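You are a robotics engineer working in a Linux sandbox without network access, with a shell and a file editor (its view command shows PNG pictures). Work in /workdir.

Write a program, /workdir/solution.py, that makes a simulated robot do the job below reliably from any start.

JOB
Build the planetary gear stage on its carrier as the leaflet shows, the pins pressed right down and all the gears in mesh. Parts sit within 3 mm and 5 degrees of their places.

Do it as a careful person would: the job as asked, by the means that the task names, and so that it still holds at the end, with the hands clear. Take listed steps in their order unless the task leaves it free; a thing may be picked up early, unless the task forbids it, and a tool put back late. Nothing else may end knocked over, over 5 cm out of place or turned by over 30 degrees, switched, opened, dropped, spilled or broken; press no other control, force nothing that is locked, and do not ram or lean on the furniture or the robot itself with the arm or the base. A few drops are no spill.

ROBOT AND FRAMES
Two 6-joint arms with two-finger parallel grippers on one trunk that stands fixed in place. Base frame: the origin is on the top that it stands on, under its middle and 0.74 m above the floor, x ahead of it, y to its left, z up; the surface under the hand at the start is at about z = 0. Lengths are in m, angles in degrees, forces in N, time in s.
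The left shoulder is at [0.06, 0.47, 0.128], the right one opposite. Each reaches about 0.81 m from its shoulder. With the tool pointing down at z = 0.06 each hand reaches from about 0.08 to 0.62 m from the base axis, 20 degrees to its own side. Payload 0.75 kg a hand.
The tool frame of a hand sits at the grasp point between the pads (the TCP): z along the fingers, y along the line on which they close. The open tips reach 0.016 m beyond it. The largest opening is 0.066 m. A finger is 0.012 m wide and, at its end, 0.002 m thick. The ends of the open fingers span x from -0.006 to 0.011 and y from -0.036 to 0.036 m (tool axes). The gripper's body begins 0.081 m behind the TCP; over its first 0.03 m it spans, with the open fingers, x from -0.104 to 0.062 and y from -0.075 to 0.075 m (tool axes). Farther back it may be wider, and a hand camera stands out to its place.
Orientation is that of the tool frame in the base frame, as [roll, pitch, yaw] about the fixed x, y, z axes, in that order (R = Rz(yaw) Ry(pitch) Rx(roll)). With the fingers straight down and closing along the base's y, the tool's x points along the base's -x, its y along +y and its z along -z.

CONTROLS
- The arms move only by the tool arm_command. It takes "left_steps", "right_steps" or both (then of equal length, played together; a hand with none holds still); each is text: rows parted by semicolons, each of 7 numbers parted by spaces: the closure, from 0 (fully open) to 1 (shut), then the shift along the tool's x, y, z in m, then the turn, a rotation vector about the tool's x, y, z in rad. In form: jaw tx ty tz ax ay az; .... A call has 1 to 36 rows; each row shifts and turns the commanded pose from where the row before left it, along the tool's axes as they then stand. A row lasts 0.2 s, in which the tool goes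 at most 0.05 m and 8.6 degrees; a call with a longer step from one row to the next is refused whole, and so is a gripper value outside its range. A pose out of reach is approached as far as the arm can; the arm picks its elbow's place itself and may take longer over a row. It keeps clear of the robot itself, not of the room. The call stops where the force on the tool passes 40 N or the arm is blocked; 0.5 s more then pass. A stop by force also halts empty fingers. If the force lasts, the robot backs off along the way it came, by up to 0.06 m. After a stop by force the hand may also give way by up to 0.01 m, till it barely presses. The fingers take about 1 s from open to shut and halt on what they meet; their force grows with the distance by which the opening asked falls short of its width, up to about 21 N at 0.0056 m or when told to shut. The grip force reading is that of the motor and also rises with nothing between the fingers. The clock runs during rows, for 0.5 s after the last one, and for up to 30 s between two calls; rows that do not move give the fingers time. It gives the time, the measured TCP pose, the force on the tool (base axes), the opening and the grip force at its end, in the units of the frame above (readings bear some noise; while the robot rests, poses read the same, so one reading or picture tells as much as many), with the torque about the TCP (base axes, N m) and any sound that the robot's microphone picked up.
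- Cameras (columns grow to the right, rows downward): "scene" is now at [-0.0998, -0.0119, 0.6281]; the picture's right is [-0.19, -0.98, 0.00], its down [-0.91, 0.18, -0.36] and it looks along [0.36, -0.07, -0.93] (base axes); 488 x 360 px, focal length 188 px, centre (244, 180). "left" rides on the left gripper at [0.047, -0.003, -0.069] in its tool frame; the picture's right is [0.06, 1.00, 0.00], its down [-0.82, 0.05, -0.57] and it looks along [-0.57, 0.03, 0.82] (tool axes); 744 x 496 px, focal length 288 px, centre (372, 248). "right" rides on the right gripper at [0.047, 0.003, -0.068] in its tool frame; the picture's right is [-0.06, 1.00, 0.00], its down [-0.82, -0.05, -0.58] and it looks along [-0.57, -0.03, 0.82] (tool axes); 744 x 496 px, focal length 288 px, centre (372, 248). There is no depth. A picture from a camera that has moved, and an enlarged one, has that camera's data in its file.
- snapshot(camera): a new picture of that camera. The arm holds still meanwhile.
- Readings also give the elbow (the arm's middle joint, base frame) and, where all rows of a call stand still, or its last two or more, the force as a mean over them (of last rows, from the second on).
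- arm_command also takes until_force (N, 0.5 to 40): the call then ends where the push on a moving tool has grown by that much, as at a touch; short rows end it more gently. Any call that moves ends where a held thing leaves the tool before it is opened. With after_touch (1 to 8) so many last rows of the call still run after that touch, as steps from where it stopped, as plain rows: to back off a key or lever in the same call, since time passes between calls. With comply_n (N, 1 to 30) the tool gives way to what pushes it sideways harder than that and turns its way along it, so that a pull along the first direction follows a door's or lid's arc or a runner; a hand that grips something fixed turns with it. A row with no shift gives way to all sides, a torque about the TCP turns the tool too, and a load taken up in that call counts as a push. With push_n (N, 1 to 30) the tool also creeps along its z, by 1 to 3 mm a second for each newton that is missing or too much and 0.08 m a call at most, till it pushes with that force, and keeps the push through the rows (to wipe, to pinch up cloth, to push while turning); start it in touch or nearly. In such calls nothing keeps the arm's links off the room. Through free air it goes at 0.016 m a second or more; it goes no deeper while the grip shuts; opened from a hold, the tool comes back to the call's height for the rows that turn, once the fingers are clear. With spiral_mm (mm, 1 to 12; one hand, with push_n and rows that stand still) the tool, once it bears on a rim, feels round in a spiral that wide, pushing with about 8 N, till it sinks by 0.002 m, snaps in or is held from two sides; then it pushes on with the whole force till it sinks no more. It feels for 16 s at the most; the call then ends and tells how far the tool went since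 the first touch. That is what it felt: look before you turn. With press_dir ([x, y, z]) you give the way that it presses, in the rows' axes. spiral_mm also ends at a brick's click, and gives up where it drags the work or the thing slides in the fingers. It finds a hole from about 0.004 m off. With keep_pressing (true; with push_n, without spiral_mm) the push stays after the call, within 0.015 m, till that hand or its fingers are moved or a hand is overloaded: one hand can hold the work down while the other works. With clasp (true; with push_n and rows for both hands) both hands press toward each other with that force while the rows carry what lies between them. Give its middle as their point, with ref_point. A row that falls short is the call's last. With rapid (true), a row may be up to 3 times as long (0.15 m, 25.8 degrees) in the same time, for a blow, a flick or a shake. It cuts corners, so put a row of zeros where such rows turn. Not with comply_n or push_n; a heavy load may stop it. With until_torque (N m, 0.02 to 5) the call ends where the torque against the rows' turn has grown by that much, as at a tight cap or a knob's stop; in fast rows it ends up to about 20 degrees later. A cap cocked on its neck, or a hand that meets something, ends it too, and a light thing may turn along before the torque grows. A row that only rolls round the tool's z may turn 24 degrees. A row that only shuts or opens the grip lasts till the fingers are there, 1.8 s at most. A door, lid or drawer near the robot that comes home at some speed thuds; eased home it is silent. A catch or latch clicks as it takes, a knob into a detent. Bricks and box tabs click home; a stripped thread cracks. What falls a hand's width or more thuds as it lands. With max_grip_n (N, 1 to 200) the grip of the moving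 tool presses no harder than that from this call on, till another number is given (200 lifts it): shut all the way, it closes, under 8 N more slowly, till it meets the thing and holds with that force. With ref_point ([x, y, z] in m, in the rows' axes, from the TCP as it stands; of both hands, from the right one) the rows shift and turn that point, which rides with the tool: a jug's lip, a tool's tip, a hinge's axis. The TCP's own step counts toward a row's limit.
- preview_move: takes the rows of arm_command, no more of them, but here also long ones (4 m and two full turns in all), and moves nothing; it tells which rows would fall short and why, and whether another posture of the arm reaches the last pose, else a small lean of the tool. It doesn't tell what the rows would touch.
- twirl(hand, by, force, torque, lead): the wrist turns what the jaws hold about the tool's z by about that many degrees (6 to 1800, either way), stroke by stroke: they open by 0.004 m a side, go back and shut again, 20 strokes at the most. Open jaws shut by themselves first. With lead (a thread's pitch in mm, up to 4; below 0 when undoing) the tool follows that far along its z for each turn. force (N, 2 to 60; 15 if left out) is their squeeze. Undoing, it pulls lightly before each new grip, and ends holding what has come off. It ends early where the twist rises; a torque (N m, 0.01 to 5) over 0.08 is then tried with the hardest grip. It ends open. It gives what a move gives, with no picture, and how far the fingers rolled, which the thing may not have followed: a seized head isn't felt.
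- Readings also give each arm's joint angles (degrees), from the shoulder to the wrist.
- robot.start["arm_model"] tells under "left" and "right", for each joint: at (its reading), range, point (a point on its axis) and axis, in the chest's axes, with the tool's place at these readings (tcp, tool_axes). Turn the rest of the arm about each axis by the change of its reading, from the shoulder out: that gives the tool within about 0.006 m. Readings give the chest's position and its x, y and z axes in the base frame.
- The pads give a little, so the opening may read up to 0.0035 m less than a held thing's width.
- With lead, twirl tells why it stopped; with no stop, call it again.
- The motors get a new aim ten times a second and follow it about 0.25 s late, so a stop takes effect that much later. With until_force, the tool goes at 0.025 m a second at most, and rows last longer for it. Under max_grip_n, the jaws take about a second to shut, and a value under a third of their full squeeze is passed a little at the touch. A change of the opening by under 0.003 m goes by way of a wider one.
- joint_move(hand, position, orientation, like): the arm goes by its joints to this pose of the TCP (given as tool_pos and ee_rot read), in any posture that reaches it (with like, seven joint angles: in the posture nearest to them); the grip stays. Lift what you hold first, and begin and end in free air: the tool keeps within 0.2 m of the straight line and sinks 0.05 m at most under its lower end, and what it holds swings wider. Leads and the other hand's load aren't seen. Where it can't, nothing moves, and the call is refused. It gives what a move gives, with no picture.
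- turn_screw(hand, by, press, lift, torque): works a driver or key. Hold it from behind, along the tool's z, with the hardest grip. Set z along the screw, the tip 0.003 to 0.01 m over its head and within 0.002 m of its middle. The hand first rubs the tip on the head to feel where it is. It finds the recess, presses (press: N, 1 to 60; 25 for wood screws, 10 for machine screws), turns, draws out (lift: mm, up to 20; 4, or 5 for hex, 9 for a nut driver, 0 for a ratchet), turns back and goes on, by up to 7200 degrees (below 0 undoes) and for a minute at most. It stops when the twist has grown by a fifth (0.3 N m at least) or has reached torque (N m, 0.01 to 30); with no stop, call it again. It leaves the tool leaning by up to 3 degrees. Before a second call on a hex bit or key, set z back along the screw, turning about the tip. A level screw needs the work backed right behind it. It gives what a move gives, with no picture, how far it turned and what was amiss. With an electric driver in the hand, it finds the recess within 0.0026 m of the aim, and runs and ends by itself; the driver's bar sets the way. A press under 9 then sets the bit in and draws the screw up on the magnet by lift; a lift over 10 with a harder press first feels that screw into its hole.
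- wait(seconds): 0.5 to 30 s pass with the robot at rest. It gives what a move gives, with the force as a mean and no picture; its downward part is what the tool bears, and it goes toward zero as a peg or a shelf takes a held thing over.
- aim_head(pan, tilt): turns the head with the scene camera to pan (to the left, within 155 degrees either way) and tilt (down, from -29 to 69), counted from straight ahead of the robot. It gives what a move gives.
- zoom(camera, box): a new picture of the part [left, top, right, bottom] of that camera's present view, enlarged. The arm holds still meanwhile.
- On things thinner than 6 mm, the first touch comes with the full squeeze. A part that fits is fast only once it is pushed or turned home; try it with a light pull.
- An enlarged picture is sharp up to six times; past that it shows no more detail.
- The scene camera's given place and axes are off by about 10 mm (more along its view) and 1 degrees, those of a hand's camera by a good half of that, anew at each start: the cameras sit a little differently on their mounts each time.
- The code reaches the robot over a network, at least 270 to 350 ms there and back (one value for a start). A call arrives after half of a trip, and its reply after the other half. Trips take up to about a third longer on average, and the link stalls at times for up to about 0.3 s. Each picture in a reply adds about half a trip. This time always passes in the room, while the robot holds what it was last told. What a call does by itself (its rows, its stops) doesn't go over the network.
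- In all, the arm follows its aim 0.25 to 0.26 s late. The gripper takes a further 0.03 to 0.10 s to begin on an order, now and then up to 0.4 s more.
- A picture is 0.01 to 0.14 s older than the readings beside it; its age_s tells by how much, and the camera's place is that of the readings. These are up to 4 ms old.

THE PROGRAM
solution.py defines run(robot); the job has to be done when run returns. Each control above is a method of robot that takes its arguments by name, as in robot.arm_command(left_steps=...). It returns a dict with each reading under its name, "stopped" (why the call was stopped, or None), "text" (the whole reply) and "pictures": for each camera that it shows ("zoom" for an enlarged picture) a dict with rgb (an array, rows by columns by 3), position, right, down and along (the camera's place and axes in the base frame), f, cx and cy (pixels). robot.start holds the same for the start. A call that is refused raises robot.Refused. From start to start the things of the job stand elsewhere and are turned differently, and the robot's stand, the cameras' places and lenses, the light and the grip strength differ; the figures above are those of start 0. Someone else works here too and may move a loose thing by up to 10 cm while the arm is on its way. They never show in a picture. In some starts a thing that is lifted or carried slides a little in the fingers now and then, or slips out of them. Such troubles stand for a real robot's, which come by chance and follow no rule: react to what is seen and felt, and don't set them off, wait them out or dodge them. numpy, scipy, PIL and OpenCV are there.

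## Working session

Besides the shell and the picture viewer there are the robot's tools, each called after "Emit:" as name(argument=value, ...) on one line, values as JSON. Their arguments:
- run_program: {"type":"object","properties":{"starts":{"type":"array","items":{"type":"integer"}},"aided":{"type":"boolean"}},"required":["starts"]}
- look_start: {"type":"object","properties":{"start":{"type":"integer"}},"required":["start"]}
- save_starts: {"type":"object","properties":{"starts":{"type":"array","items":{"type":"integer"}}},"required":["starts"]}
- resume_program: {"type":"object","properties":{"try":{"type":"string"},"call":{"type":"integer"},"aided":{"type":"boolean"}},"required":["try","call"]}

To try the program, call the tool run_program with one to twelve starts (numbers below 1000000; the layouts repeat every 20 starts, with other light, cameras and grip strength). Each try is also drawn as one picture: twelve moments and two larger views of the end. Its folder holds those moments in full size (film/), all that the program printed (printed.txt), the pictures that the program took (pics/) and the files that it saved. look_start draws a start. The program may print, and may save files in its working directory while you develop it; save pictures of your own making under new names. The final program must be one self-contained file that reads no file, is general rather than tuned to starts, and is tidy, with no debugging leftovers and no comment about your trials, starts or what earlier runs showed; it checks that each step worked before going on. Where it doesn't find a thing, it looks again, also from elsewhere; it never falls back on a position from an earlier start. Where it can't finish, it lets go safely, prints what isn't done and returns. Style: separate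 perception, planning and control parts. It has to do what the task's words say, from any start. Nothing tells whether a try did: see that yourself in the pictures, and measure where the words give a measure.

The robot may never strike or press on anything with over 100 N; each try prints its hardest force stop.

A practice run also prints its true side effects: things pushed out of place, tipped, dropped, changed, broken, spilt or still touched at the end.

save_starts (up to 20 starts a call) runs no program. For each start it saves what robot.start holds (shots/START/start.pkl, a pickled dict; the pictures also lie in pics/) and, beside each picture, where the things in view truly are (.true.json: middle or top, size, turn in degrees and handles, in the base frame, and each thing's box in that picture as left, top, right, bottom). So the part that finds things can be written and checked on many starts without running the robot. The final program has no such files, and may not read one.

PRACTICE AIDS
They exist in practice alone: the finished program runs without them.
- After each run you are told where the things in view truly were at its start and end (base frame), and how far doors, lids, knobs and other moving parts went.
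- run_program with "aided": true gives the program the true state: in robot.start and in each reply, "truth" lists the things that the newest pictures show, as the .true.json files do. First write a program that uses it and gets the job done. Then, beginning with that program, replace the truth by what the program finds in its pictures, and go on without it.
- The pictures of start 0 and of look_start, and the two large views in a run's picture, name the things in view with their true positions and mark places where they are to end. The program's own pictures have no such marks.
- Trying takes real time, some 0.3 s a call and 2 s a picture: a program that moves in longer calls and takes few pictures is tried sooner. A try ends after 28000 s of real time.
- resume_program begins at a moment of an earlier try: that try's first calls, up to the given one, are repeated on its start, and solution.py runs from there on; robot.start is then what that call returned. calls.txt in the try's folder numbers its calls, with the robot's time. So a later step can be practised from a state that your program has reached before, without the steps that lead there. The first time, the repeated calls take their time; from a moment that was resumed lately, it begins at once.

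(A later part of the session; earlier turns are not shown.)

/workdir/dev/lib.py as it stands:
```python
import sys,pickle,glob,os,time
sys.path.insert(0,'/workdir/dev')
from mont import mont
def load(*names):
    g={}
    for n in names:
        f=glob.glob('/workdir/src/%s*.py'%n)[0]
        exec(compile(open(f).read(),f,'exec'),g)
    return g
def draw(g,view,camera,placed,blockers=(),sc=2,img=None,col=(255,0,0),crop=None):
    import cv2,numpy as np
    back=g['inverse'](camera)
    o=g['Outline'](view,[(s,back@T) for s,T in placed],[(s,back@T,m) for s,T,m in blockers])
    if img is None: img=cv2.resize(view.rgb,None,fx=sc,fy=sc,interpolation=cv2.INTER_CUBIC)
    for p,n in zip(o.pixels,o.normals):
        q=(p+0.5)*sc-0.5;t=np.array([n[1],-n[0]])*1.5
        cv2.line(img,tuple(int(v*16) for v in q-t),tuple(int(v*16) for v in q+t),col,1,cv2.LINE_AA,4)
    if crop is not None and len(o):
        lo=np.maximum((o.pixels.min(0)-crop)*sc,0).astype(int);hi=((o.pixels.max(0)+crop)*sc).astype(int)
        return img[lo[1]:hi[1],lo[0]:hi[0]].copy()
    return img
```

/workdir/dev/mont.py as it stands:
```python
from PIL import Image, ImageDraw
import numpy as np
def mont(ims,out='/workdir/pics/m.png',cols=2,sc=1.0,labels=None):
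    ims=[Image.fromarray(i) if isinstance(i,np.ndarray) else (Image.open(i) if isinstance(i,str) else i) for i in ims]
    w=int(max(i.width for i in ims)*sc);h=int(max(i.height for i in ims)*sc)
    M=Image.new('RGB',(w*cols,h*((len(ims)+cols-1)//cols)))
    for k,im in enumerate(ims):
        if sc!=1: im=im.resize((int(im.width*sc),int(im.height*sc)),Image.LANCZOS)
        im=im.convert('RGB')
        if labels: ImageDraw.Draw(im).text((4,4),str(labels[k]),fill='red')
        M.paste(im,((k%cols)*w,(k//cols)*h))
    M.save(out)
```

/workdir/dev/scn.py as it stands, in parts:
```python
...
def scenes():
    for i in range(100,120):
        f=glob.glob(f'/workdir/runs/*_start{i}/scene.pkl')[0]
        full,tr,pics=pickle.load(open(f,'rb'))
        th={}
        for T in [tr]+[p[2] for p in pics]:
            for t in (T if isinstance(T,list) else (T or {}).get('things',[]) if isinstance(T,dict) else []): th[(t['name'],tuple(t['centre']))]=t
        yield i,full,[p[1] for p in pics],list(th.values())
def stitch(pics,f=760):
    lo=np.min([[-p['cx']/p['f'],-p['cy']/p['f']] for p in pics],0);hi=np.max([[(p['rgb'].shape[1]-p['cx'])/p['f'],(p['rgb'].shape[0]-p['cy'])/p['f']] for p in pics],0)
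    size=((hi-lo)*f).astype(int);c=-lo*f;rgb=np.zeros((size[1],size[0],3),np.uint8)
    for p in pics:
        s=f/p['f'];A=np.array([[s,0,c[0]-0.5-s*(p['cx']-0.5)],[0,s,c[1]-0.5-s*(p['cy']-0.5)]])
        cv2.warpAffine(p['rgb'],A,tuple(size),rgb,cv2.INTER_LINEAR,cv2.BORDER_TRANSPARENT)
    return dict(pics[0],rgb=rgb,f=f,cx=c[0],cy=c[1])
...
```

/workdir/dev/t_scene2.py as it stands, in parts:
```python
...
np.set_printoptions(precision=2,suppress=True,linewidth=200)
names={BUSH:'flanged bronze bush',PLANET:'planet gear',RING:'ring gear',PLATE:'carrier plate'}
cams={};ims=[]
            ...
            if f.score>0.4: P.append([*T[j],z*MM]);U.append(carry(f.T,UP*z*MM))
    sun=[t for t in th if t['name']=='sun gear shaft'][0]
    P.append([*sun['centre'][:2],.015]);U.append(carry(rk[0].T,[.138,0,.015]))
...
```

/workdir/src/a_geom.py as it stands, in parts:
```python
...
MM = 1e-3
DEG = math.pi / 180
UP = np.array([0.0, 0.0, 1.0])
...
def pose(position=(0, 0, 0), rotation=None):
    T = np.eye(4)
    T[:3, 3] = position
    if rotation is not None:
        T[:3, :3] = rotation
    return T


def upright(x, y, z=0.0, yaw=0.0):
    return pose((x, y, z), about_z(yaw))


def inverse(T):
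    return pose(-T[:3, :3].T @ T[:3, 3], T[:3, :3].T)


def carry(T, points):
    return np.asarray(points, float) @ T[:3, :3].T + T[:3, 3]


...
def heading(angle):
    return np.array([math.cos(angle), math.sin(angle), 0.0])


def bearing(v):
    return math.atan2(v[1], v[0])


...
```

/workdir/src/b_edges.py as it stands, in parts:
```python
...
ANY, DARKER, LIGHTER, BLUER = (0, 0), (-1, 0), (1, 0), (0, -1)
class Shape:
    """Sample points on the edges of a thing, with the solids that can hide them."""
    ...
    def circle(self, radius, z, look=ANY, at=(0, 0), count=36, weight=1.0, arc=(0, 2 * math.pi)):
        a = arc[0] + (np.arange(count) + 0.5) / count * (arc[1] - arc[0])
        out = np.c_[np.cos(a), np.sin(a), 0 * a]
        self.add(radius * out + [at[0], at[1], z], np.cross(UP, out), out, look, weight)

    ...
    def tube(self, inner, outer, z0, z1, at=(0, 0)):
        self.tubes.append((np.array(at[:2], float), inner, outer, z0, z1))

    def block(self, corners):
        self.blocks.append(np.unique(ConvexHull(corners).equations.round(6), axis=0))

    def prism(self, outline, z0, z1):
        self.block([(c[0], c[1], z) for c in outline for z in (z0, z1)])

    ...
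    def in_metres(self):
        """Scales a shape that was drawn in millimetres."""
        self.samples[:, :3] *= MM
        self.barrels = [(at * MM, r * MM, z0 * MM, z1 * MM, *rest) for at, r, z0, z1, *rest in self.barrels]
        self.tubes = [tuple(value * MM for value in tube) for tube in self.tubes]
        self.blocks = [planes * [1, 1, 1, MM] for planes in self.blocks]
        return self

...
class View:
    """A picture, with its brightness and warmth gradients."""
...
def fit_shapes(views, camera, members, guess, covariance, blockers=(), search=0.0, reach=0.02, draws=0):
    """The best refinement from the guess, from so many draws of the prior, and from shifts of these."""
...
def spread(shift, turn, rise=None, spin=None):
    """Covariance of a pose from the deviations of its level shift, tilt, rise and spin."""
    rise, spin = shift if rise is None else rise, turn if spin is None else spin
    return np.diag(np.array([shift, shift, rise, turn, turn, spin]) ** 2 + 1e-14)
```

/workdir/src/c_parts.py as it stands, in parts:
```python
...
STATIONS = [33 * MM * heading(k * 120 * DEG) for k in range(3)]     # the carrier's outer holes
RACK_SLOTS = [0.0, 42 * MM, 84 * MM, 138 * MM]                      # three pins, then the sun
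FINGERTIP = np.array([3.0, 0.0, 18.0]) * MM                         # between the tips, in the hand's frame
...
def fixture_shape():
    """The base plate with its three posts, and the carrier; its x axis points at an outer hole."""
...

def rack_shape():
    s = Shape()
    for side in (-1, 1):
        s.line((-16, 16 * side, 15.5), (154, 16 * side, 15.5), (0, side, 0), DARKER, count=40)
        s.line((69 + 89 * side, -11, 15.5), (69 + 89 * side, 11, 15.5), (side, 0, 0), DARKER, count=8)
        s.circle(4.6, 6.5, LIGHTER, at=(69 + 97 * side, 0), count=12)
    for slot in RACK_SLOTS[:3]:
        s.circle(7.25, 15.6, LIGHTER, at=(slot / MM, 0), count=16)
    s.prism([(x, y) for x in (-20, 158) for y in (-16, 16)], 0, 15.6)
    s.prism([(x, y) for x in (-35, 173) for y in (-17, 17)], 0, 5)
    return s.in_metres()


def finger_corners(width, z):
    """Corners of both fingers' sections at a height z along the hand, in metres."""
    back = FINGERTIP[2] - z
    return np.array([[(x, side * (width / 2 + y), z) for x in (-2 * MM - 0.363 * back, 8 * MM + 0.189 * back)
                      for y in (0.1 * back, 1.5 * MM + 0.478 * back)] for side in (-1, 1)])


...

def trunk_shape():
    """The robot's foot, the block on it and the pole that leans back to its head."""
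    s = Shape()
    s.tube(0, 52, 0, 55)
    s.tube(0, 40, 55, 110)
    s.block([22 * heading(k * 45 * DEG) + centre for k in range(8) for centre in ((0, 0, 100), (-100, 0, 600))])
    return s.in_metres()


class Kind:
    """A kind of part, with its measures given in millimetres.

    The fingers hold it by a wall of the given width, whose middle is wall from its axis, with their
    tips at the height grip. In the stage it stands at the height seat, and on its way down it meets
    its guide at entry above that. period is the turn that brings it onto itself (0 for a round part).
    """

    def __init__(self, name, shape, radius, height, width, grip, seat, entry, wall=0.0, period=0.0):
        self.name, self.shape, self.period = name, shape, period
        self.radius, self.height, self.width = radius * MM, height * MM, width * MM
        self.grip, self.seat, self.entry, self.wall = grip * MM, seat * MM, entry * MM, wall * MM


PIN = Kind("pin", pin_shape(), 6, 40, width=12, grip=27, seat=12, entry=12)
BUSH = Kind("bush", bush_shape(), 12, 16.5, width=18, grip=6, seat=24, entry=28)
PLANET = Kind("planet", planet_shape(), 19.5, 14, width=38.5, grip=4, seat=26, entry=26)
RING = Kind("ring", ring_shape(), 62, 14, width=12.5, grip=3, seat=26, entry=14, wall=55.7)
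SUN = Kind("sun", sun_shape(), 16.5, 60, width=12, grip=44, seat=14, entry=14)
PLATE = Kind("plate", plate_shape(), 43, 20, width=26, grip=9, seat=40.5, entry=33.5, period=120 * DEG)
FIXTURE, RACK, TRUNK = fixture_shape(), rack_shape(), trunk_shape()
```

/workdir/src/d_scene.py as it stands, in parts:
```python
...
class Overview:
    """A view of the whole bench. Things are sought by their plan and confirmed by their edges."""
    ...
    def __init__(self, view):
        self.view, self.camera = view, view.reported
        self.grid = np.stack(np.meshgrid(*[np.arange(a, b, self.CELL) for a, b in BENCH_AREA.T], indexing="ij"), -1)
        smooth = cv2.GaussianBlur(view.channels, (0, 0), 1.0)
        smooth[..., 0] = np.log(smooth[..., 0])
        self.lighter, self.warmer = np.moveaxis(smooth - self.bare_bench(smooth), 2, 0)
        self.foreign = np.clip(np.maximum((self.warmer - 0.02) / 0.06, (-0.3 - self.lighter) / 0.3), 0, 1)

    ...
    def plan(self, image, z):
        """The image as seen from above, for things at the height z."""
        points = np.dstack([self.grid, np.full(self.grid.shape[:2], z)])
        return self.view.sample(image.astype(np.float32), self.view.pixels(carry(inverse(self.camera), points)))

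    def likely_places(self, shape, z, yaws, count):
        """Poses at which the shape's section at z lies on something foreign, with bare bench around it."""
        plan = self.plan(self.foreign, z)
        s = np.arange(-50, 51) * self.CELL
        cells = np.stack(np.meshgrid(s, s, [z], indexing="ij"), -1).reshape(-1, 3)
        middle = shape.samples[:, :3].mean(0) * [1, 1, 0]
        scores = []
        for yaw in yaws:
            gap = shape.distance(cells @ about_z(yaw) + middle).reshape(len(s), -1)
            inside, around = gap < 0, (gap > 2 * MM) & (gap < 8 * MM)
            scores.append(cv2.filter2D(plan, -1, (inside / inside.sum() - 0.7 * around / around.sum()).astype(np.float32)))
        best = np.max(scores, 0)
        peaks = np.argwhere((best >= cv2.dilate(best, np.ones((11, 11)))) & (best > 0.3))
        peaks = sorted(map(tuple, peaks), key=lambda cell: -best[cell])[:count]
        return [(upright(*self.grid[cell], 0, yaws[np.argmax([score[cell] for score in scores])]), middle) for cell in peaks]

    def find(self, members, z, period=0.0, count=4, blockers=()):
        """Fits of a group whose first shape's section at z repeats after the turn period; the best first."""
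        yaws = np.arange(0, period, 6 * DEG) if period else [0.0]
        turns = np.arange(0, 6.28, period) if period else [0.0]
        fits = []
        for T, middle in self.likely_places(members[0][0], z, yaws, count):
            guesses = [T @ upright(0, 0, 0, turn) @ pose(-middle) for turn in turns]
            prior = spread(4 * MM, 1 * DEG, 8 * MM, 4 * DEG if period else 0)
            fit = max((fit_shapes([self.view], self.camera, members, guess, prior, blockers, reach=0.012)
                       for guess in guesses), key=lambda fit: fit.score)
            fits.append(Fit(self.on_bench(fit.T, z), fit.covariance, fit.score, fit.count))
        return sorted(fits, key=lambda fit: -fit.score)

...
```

View /workdir/pics/m.png

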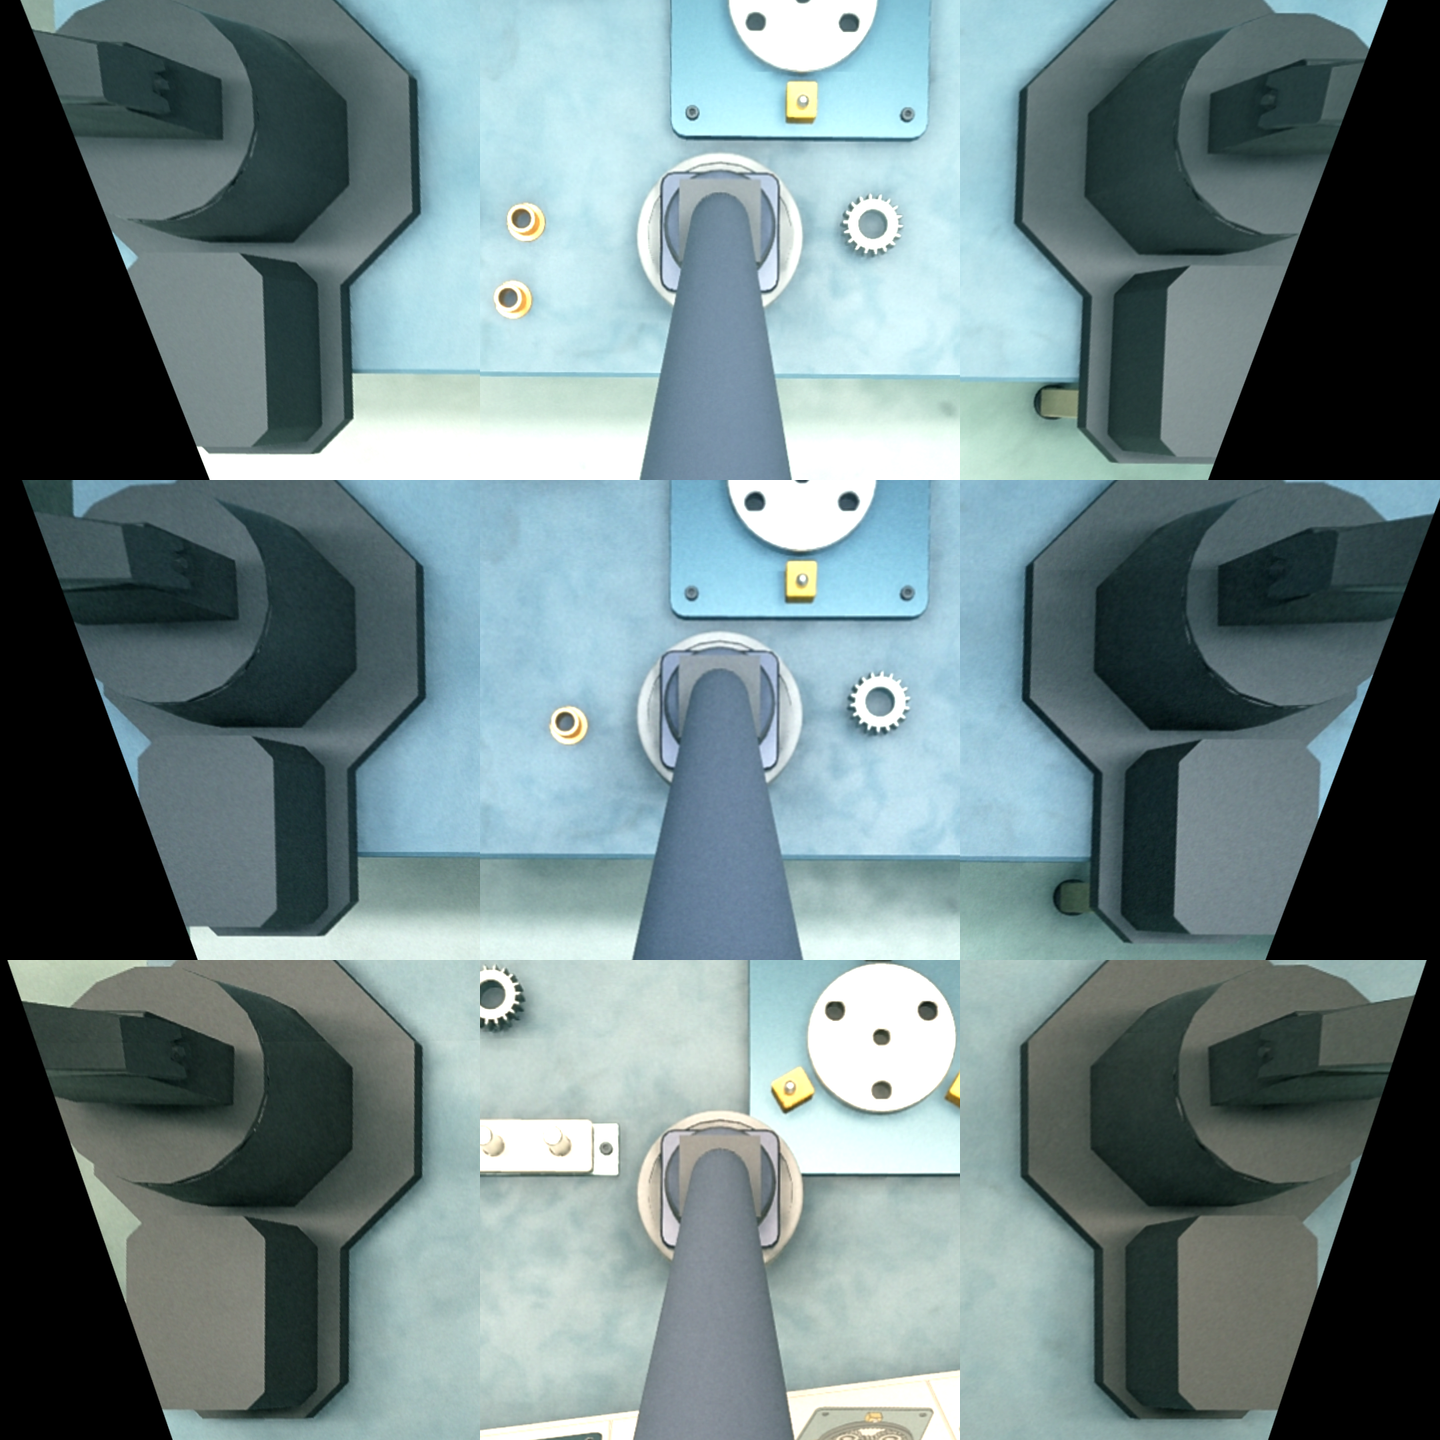

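```bash
cd /workdir/dev && cat > /tmp/t.py <<'E'
import sys;sys.path.insert(0,'/workdir/dev')
from scn import scenes
from lib import *
g=load('a_','b_','c_','d_');globals().update(g)
np.set_printoptions(precision=2,suppress=True,linewidth=200)
ims=[]
for i,full,pics,th in scenes():
    if i not in(101,103,111,113): continue
    o=Overview(View(stitch(pics)))
    pl=o.plan(o.foreign,0.015)
    print([(T[:2,3]*1e3,bearing(T[:3,0])/DEG) for T,m in o.likely_places(RACK,.015,np.arange(0,np.pi,6*DEG),3)])
    ims.append(np.dstack([pl*255]*3).astype(np.uint8)[::-1,::-1].copy())
mont(ims,cols=2,sc=1.3)
E
python3 /tmp/t.py
```

```text
[(array([ 202., -352.]), 90.00000000000001), (array([-152.,  122.]), 90.00000000000001), (array([ 352., -132.]), 84.0)]
[(array([ 232., -320.]), 90.00000000000001), (array([-152., -308.]), 90.00000000000001), (array([-152., -324.]), 90.00000000000001)]
[(array([ 226., -222.]), 90.00000000000001), (array([358.,  42.]), 90.00000000000001), (array([-150., -434.]), 90.00000000000001)]
[(array([ 206., -224.]), 90.00000000000001), (array([-110.,  122.]), 90.00000000000001), (array([-152.,  124.]), 90.00000000000001)]
```

View /workdir/pics/m.png

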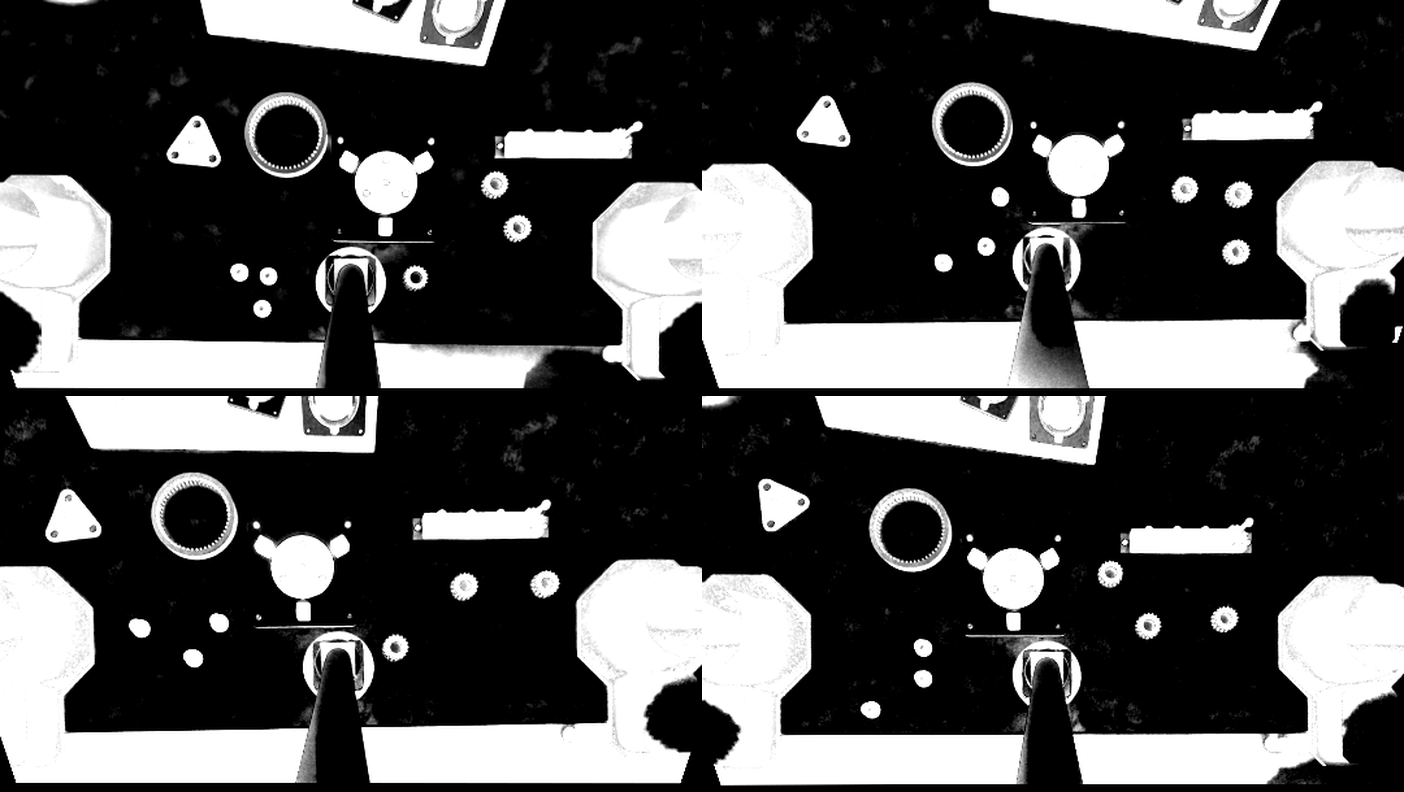

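```bash
cd /workdir && python3 - <<'E'
s=open('src/c_parts.py').read()
s=s.replace("RACK_SLOTS = [0.0, 42 * MM, 84 * MM, 138 * MM]                      # three pins, then the sun",
"RACK_SLOTS = np.array([(-69, 0, 4), (-27, 0, 4), (15, 0, 4), (69, 0, 6)]) * MM      # three pins, then the sun")
old=s[s.index("def rack_shape"):s.index("def finger_corners")]
new='''def rack_shape():
    s = Shape()
    for side in (-1, 1):
        s.line((-85, 16 * side, 15.5), (85, 16 * side, 15.5), (0, side, 0), DARKER, count=40)
        s.line((89 * side, -11, 15.5), (89 * side, 11, 15.5), (side, 0, 0), DARKER, count=8)
        s.circle(4.6, 6.5, LIGHTER, at=(97 * side, 0), count=12)
    for slot in RACK_SLOTS[:3]:
        s.circle(7.25, 15.6, LIGHTER, at=slot / MM, count=16)
    s.prism([(x, y) for x in (-89, 89) for y in (-16, 16)], 0, 15.6)
    s.prism([(x, y) for x in (-104, 104) for y in (-17, 17)], 0, 5)
    return s.in_metres()


'''
s=s.replace(old,new)
old=s[s.index("def trunk_shape"):s.index("class Kind")]
new='''def stand_shape():
    """The robot's foot, the pole that leans back from it to the head, and the bases of both arms."""
    s = Shape()
    s.circle(52, 12, count=60, arc=(-2.3, 2.3))
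    s.tube(0, 50, 0, 55)
    s.tube(0, 38, 55, 110)
    s.block([22 * heading(k * 45 * DEG) + centre for k in range(8) for centre in ((0, 0, 100), (-85, 0, 520))])
    for side in (-1, 1):
        centre = np.array([60, 470 * side, 0])
        for out in (heading(-side * 90 * DEG), heading(-side * 135 * DEG)):
            along = 36 * np.cross(UP, out)
            s.line(centre + 102 * out - along, centre + 102 * out + along, out, LIGHTER, count=30)
        s.prism([centre + 109 * heading((22.5 + 45 * k) * DEG) for k in range(8)], 0, 22)
        s.prism([centre + (x, y, 0) for x in (-200, 0) for y in (-50, 50)], 0, 70)
        s.tube(0, 70, 22, 170, at=centre)
    return s.in_metres()


'''
s=s.replace(old,new).replace("FIXTURE, RACK, TRUNK = fixture_shape(), rack_shape(), trunk_shape()","FIXTURE, RACK, STAND = fixture_shape(), rack_shape(), stand_shape()")
open('src/c_parts.py','w').write(s)
s=open('src/d_scene.py').read()
s=s.replace("        middle = shape.samples[:, :3].mean(0) * [1, 1, 0]\n","").replace(" + middle).reshape",").reshape")
s=s.replace("[(upright(*self.grid[cell], 0, yaws[np.argmax([score[cell] for score in scores])]), middle) for cell in peaks]","[upright(*self.grid[cell], 0, yaws[np.argmax([score[cell] for score in scores])]) for cell in peaks]")
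s=s.replace("for T, middle in self.likely","for T in self.likely").replace(" @ pose(-middle) for turn"," for turn")
s=s.replace("""        self.view, self.camera = view, view.reported
""","""        eye = pose(view.reported[:3, 3])
        stand = fit_shapes([view], view.reported, [(STAND, inverse(eye))], eye, spread(12 * MM, 1.2 * DEG, 16 * MM),
                           search=0.09, reach=0.03, draws=8)
        self.view, self.camera, self.score = view, eye @ inverse(stand.T) @ view.reported, stand.score
""")
open('src/d_scene.py','w').write(s)
E
cat > dev/t_scene.py <<'E'
from scn import scenes
from lib import *
g=load('a_','b_','c_','d_');globals().update(g)
np.set_printoptions(precision=2,suppress=True,linewidth=200)
names={BUSH:'flanged bronze bush',PLANET:'planet gear',RING:'ring gear',PLATE:'carrier plate'}
ims=[]
for i,full,pics,th in scenes():
    t0=time.time()
    o=Overview(View(stitch(pics)))
    fx=o.find([(FIXTURE,pose())],20*MM,120*DEG,2)
    rk=o.find([(RACK,pose())]+[(k.shape,pose(x)) for k,x in zip([PIN]*3+[SUN],RACK_SLOTS)],15*MM,180*DEG,2)
    sun=[t for t in th if t['name']=='sun gear shaft'][0]
    line='%d %.2f fix %.2f %s %.1f rack %s %s'%(i,o.score,fx[0].score,(fx[0].T[:2,3]*1e3).round(0),bearing(fx[0].T[:3,0])/DEG,np.array([f.score for f in rk]),((carry(rk[0].T,RACK_SLOTS[3])-sun['centre'])[:2]*1e3).round(0))
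    for k,z,n in((BUSH,8,8),(PLANET,13,8),(RING,13,3),(PLATE,5,4)):
        fs=o.find([(k.shape,pose())],z*MM,k.period,n)
        T=np.array([t['centre'][:2] for t in th if t['name']==names[k]])
        e=[np.linalg.norm(T-f.T[:2,3],axis=1).min() for f in fs]
        good=[f.score for f,d in zip(fs,e) if d<0.015];bad=[f.score for f,d in zip(fs,e) if d>=0.015]
        line+=' | %s %d %.2f/%.2f e%.0f'%(k.name,len(good),min(good+[9]),max(bad+[0]),max([d for d in e if d<0.015]+[0])*1e3)
    print(line,'%.1fs'%(time.time()-t0))
    if i in(101,111): ims.append(draw(g,o.view,o.camera,[(STAND,pose()),(RING.shape,o.find([(RING.shape,pose())],.013)[0].T)],sc=1))
mont(ims,cols=1)
E
cd dev; python3 t_scene.py
```

```text
100 0.89 fix 0.85 [150. -50.] -0.1 rack [0.73 0.33] [-1.  1.] | bush 3 0.82/0.48 e1 | planet 3 0.83/0.33 e1 | ring 1 0.47/0.29 e6 | plate 1 0.71/0.22 e9 1.9s
101 0.88 fix 0.84 [150. -50.] -0.2 rack [0.68 0.43] [-0.  1.] | bush 3 0.75/0.45 e1 | planet 3 0.80/0.33 e1 | ring 1 0.43/0.28 e5 | plate 1 0.68/0.12 e9 2.0s
102 0.89 fix 0.84 [150.  50.] 0.2 rack [0.69 0.45] [-0.  1.] | bush 3 0.78/0.51 e1 | planet 3 0.81/0.36 e1 | ring 1 0.57/0.32 e3 | plate 1 0.65/0.24 e9 1.9s
103 0.88 fix 0.83 [150. -51.] -0.1 rack [0.28 0.16] [188. 450.] | bush 3 0.79/0.44 e1 | planet 3 0.82/0.36 e1 | ring 1 0.80/0.21 e1 | plate 1 0.72/0.21 e8 2.0s
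104 0.88 fix 0.85 [150. -50.] -0.1 rack [0.71 0.46] [-1.  1.] | bush 3 0.76/0.47 e1 | planet 3 0.83/0.37 e1 | ring 1 0.55/0.27 e4 | plate 1 0.69/0.15 e9 1.8s
105 0.89 fix 0.85 [150.  50.] 0.2 rack [0.7  0.05] [-1.  0.] | bush 3 0.80/0.48 e1 | planet 3 0.84/0.35 e1 | ring 1 0.45/0.28 e6 | plate 1 0.73/0.13 e9 1.8s
106 0.88 fix 0.85 [150. -50.] -0.1 rack [0.58 0.33] [-1.  0.] | bush 3 0.81/0.47 e1 | planet 3 0.83/0.33 e1 | ring 1 0.56/0.30 e4 | plate 1 0.69/0.28 e9 2.0s
107 0.89 fix 0.84 [150. -50.] -0.1 rack [0.7  0.01] [-1.  1.] | bush 3 0.78/0.48 e1 | planet 3 0.84/0.37 e1 | ring 1 0.54/0.30 e4 | plate 1 0.69/0.18 e10 1.8s
108 0.89 fix 0.86 [150. -49.] -0.1 rack [0.73 0.46] [-0.  1.] | bush 3 0.84/0.51 e0 | planet 3 0.85/0.38 e1 | ring 1 0.76/0.22 e1 | plate 1 0.71/0.12 e9 1.8s
109 0.89 fix 0.85 [150.  51.] 0.1 rack [0.7  0.44] [-1.  1.] | bush 3 0.83/0.47 e1 | planet 3 0.83/0.38 e1 | ring 1 0.58/0.32 e4 | plate 1 0.70/0.24 e10 1.8s
110 0.88 fix 0.84 [150.  -0.] -0.1 rack [0.69 0.33] [-1.  1.] | bush 4 0.31/0.46 e8 | planet 3 0.80/0.35 e1 | ring 1 0.54/0.28 e4 | plate 1 0.73/0.09 e9 1.8s
111 0.87 fix 0.82 [150.  49.] 0.1 rack [0.7  0.32] [-1.  0.] | bush 4 0.32/0.45 e12 | planet 3 0.80/0.34 e1 | ring 1 0.59/0.23 e4 | plate 1 0.67/0.37 e9 1.8s
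112 0.89 fix 0.85 [150. -49.] -0.2 rack [0.71 0.45] [-0.  1.] | bush 3 0.83/0.49 e1 | planet 3 0.81/0.38 e2 | ring 1 0.57/0.33 e4 | plate 1 0.69/0.21 e9 1.8s
113 0.88 fix 0.85 [150.  49.] 0.1 rack [0.71 0.49] [-1. -0.] | bush 3 0.84/0.49 e1 | planet 3 0.86/0.38 e1 | ring 1 0.56/0.34 e4 | plate 1 0.68/0.13 e8 1.8s
114 0.88 fix 0.81 [150. -49.] -0.2 rack [0.43 0.2 ] [  0. 151.] | bush 3 0.51/0.47 e2 | planet 3 0.80/0.31 e2 | ring 1 0.56/0.28 e4 | plate 1 0.67/0.22 e10 1.8s
115 0.87 fix 0.82 [150.   1.] -0.1 rack [0.31 0.2 ] [ -7. 157.] | bush 3 0.79/0.43 e2 | planet 3 0.82/0.34 e2 | ring 1 0.80/0.25 e2 | plate 1 0.67/0.21 e10 1.8s
116 0.88 fix 0.81 [ 100. -100.] 179.9 rack [0.7  0.46] [0. 0.] | bush 4 0.32/0.47 e10 | planet 3 0.85/0.38 e1 | ring 1 0.67/0.19 e0 | plate 1 0.67/0.25 e8 1.8s
117 0.88 fix 0.84 [150. -50.] -0.1 rack [0.69 0.31] [-1.  1.] | bush 4 0.28/0.46 e9 | planet 3 0.81/0.36 e1 | ring 1 0.79/0.35 e1 | plate 1 0.66/0.15 e9 1.8s
118 0.88 fix 0.85 [150. -52.] -0.1 rack [0.73 0.46] [-1.  1.] | bush 3 0.83/0.49 e2 | planet 3 0.80/0.37 e2 | ring 1 0.79/0.22 e2 | plate 1 0.71/0.18 e8 1.9s
119 0.89 fix 0.86 [150. -49.] -0.1 rack [0.73 0.46] [-0.  1.] | bush 3 0.84/0.50 e1 | planet 3 0.87/0.37 e1 | ring 1 0.58/0.21 e5 | plate 1 0.75/0.17 e9 1.8s
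```

View /workdir/pics/m.png

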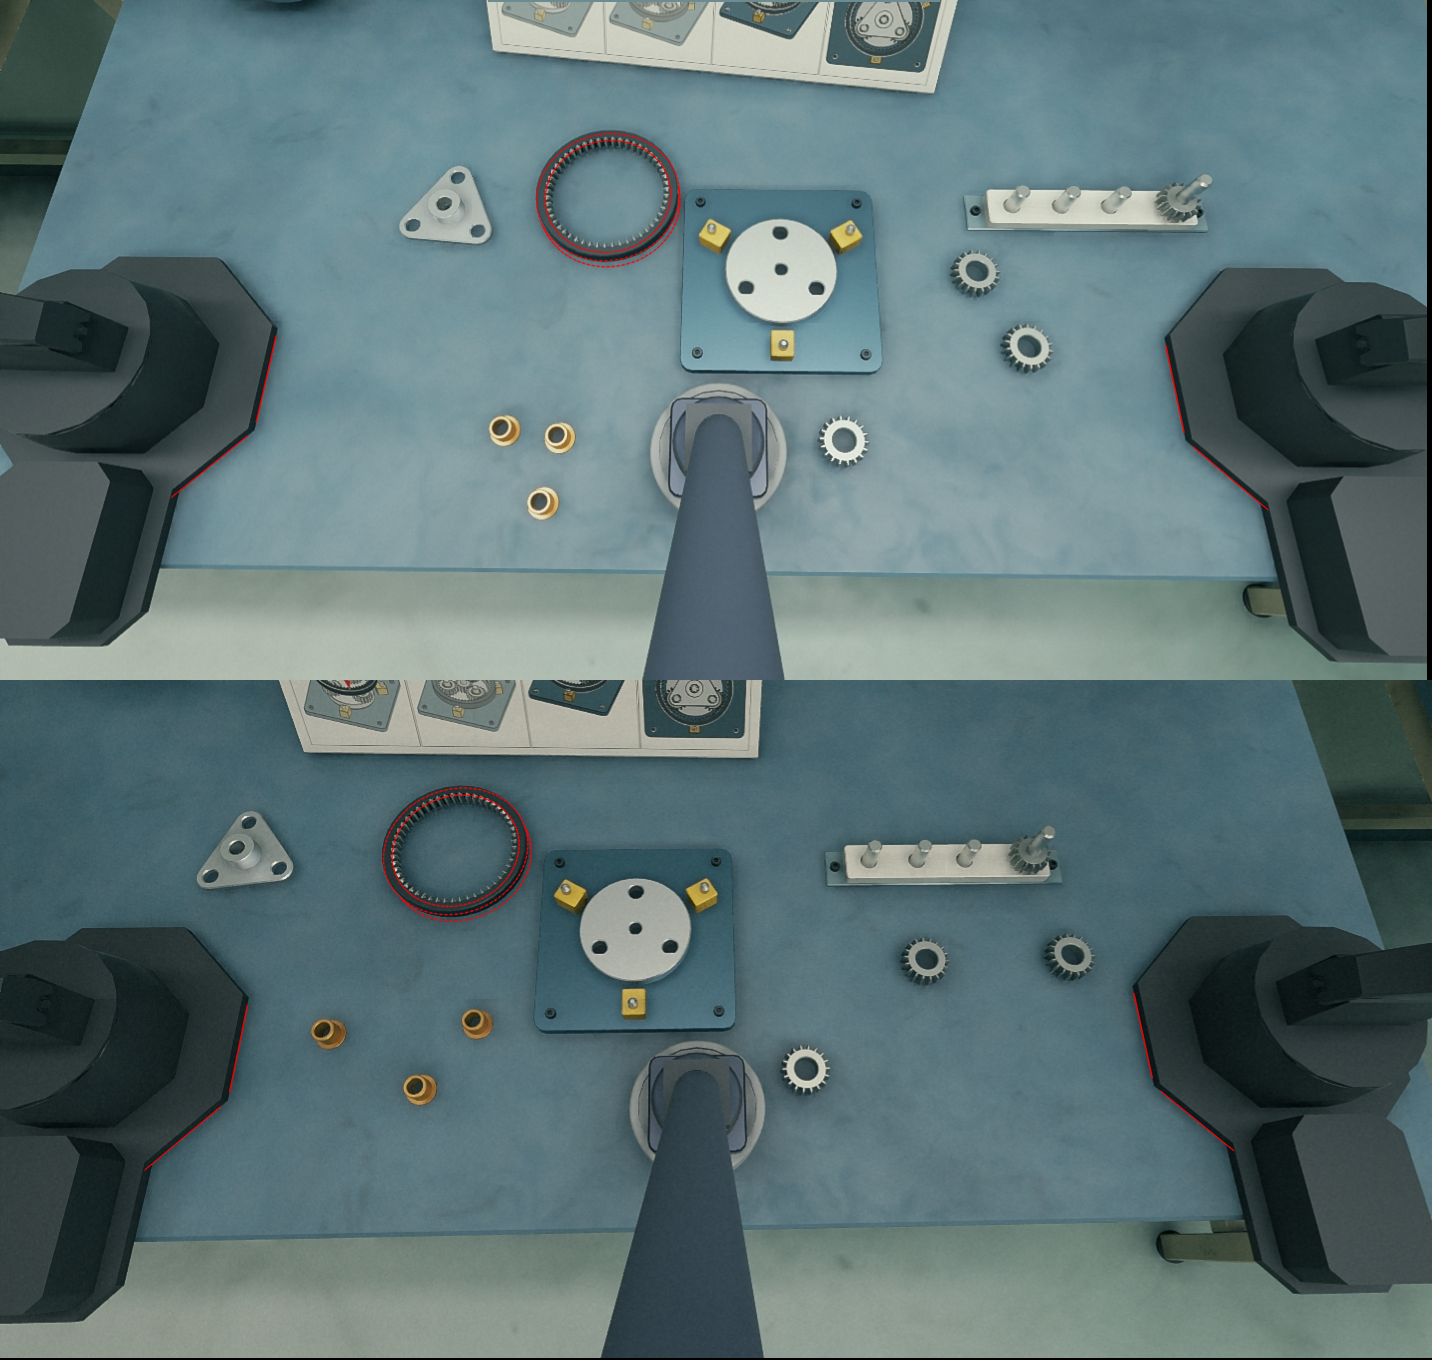

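```bash
cd /workdir && python3 - <<'E'
s=open('src/c_parts.py').read()
s=s.replace("    s.circle(52, 12, count=60, arc=(-2.3, 2.3))\n","")
open('src/c_parts.py','w').write(s)
s=open('src/d_scene.py').read()
s=s.replace("prior, blockers, reach=0.012)","prior, blockers, search=0.015, reach=0.008)")
s=s.replace("prior = spread(4 * MM, 1 * DEG, 8 * MM, 4 * DEG if period else 0)","prior = spread(4 * MM, 0.5 * DEG, 2 * MM, 4 * DEG if period else 0)")
s=s.replace("yaws = np.arange(0, period, 6 * DEG)","yaws = np.arange(0, period, 4 * DEG)")
open('src/d_scene.py','w').write(s)
E
cd dev; python3 t_scene.py | cut -c1-190
```

```text
100 0.89 fix 0.85 [150. -50.] -0.0 rack [0.72 0.46] [-1.  1.] | bush 3 0.82/0.48 e1 | planet 3 0.83/0.33 e1 | ring 1 0.79/0.32 e1 | plate 1 0.67/0.22 e9 3.7s
101 0.88 fix 0.84 [150. -50.] -0.1 rack [0.68 0.43] [-0.  1.] | bush 3 0.75/0.44 e1 | planet 3 0.80/0.33 e1 | ring 1 0.75/0.28 e0 | plate 1 0.62/0.09 e9 3.6s
102 0.89 fix 0.84 [150.  50.] 0.1 rack [0.69 0.45] [-0.  1.] | bush 3 0.78/0.51 e1 | planet 3 0.81/0.36 e1 | ring 1 0.77/0.34 e0 | plate 1 0.62/0.27 e9 3.6s
103 0.88 fix 0.83 [150. -51.] -0.1 rack [0.71 0.21] [-1.  1.] | bush 3 0.79/0.44 e1 | planet 3 0.81/0.36 e1 | ring 1 0.80/0.21 e1 | plate 1 0.66/0.21 e8 3.5s
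104 0.88 fix 0.85 [150. -50.] -0.1 rack [0.71 0.46] [-1.  1.] | bush 3 0.76/0.47 e1 | planet 3 0.83/0.37 e1 | ring 1 0.75/0.27 e1 | plate 1 0.66/0.29 e9 3.7s
105 0.89 fix 0.85 [150.  50.] 0.2 rack [0.7  0.08] [-1.  0.] | bush 3 0.80/0.48 e1 | planet 3 0.83/0.35 e1 | ring 1 0.78/0.29 e1 | plate 1 0.69/0.12 e9 3.6s
106 0.88 fix 0.85 [150. -50.] -0.1 rack [0.7  0.44] [-1.  1.] | bush 3 0.81/0.47 e1 | planet 3 0.83/0.33 e1 | ring 1 0.76/0.30 e1 | plate 1 0.65/0.29 e9 3.6s
107 0.89 fix 0.84 [150. -50.] -0.1 rack [0.7  0.44] [-1.  1.] | bush 3 0.78/0.48 e1 | planet 3 0.83/0.36 e1 | ring 1 0.76/0.30 e1 | plate 1 0.66/0.25 e10 3.6s
108 0.89 fix 0.86 [150. -49.] -0.0 rack [0.73 0.46] [-0.  1.] | bush 3 0.84/0.50 e0 | planet 3 0.85/0.38 e1 | ring 1 0.76/0.23 e1 | plate 1 0.68/0.14 e9 3.6s
109 0.89 fix 0.85 [150.  51.] 0.1 rack [0.7  0.47] [-1.  1.] | bush 3 0.83/0.47 e1 | planet 3 0.83/0.37 e1 | ring 1 0.79/0.32 e1 | plate 1 0.68/0.27 e9 3.6s
110 0.88 fix 0.84 [150.  -0.] -0.1 rack [0.69 0.45] [-1.  1.] | bush 4 0.78/0.46 e1 | planet 3 0.80/0.34 e1 | ring 1 0.74/0.29 e1 | plate 1 0.67/0.12 e9 3.5s
111 0.87 fix 0.82 [150.  49.] 0.1 rack [0.69 0.02] [-1.  0.] | bush 4 0.82/0.43 e1 | planet 3 0.79/0.34 e1 | ring 1 0.79/0.25 e0 | plate 1 0.64/0.43 e9 3.6s
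112 0.89 fix 0.85 [150. -49.] -0.1 rack [0.71 0.45] [-0.  1.] | bush 3 0.83/0.48 e1 | planet 3 0.81/0.38 e2 | ring 1 0.79/0.35 e1 | plate 1 0.66/0.21 e9 3.8s
113 0.88 fix 0.85 [150.  49.] 0.1 rack [0.71 0.07] [-1. -0.] | bush 3 0.84/0.49 e1 | planet 3 0.86/0.38 e1 | ring 1 0.78/0.35 e1 | plate 1 0.66/0.24 e8 3.8s
114 0.88 fix 0.81 [150. -49.] -0.1 rack [0.68 0.42] [0. 1.] | bush 3 0.76/0.47 e2 | planet 3 0.80/0.31 e2 | ring 1 0.78/0.30 e2 | plate 1 0.64/0.26 e9 3.8s
115 0.87 fix 0.82 [150.   1.] -0.0 rack [0.68 0.44] [0. 1.] | bush 3 0.79/0.43 e2 | planet 3 0.81/0.34 e2 | ring 1 0.80/0.27 e2 | plate 1 0.64/0.23 e10 4.0s
116 0.88 fix 0.81 [ 100. -100.] 180.0 rack [0.73 0.6 ] [-0. -0.] | bush 4 0.79/0.46 e1 | planet 3 0.85/0.38 e1 | ring 1 0.67/0.22 e0 | plate 1 0.65/0.26 e8 4.0s
117 0.88 fix 0.84 [150. -50.] -0.0 rack [0.69 0.43] [-1.  1.] | bush 4 0.80/0.46 e1 | planet 3 0.80/0.36 e1 | ring 1 0.79/0.35 e1 | plate 1 0.63/0.21 e9 3.7s
118 0.88 fix 0.85 [150. -52.] -0.1 rack [0.73 0.46] [-1.  0.] | bush 3 0.83/0.49 e2 | planet 3 0.79/0.37 e2 | ring 1 0.79/0.25 e2 | plate 1 0.66/0.19 e8 3.6s
119 0.89 fix 0.86 [150. -49.] -0.1 rack [0.73 0.46] [-0.  1.] | bush 3 0.84/0.50 e1 | planet 3 0.86/0.37 e1 | ring 1 0.77/0.21 e1 | plate 1 0.70/0.18 e9 3.6s
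```

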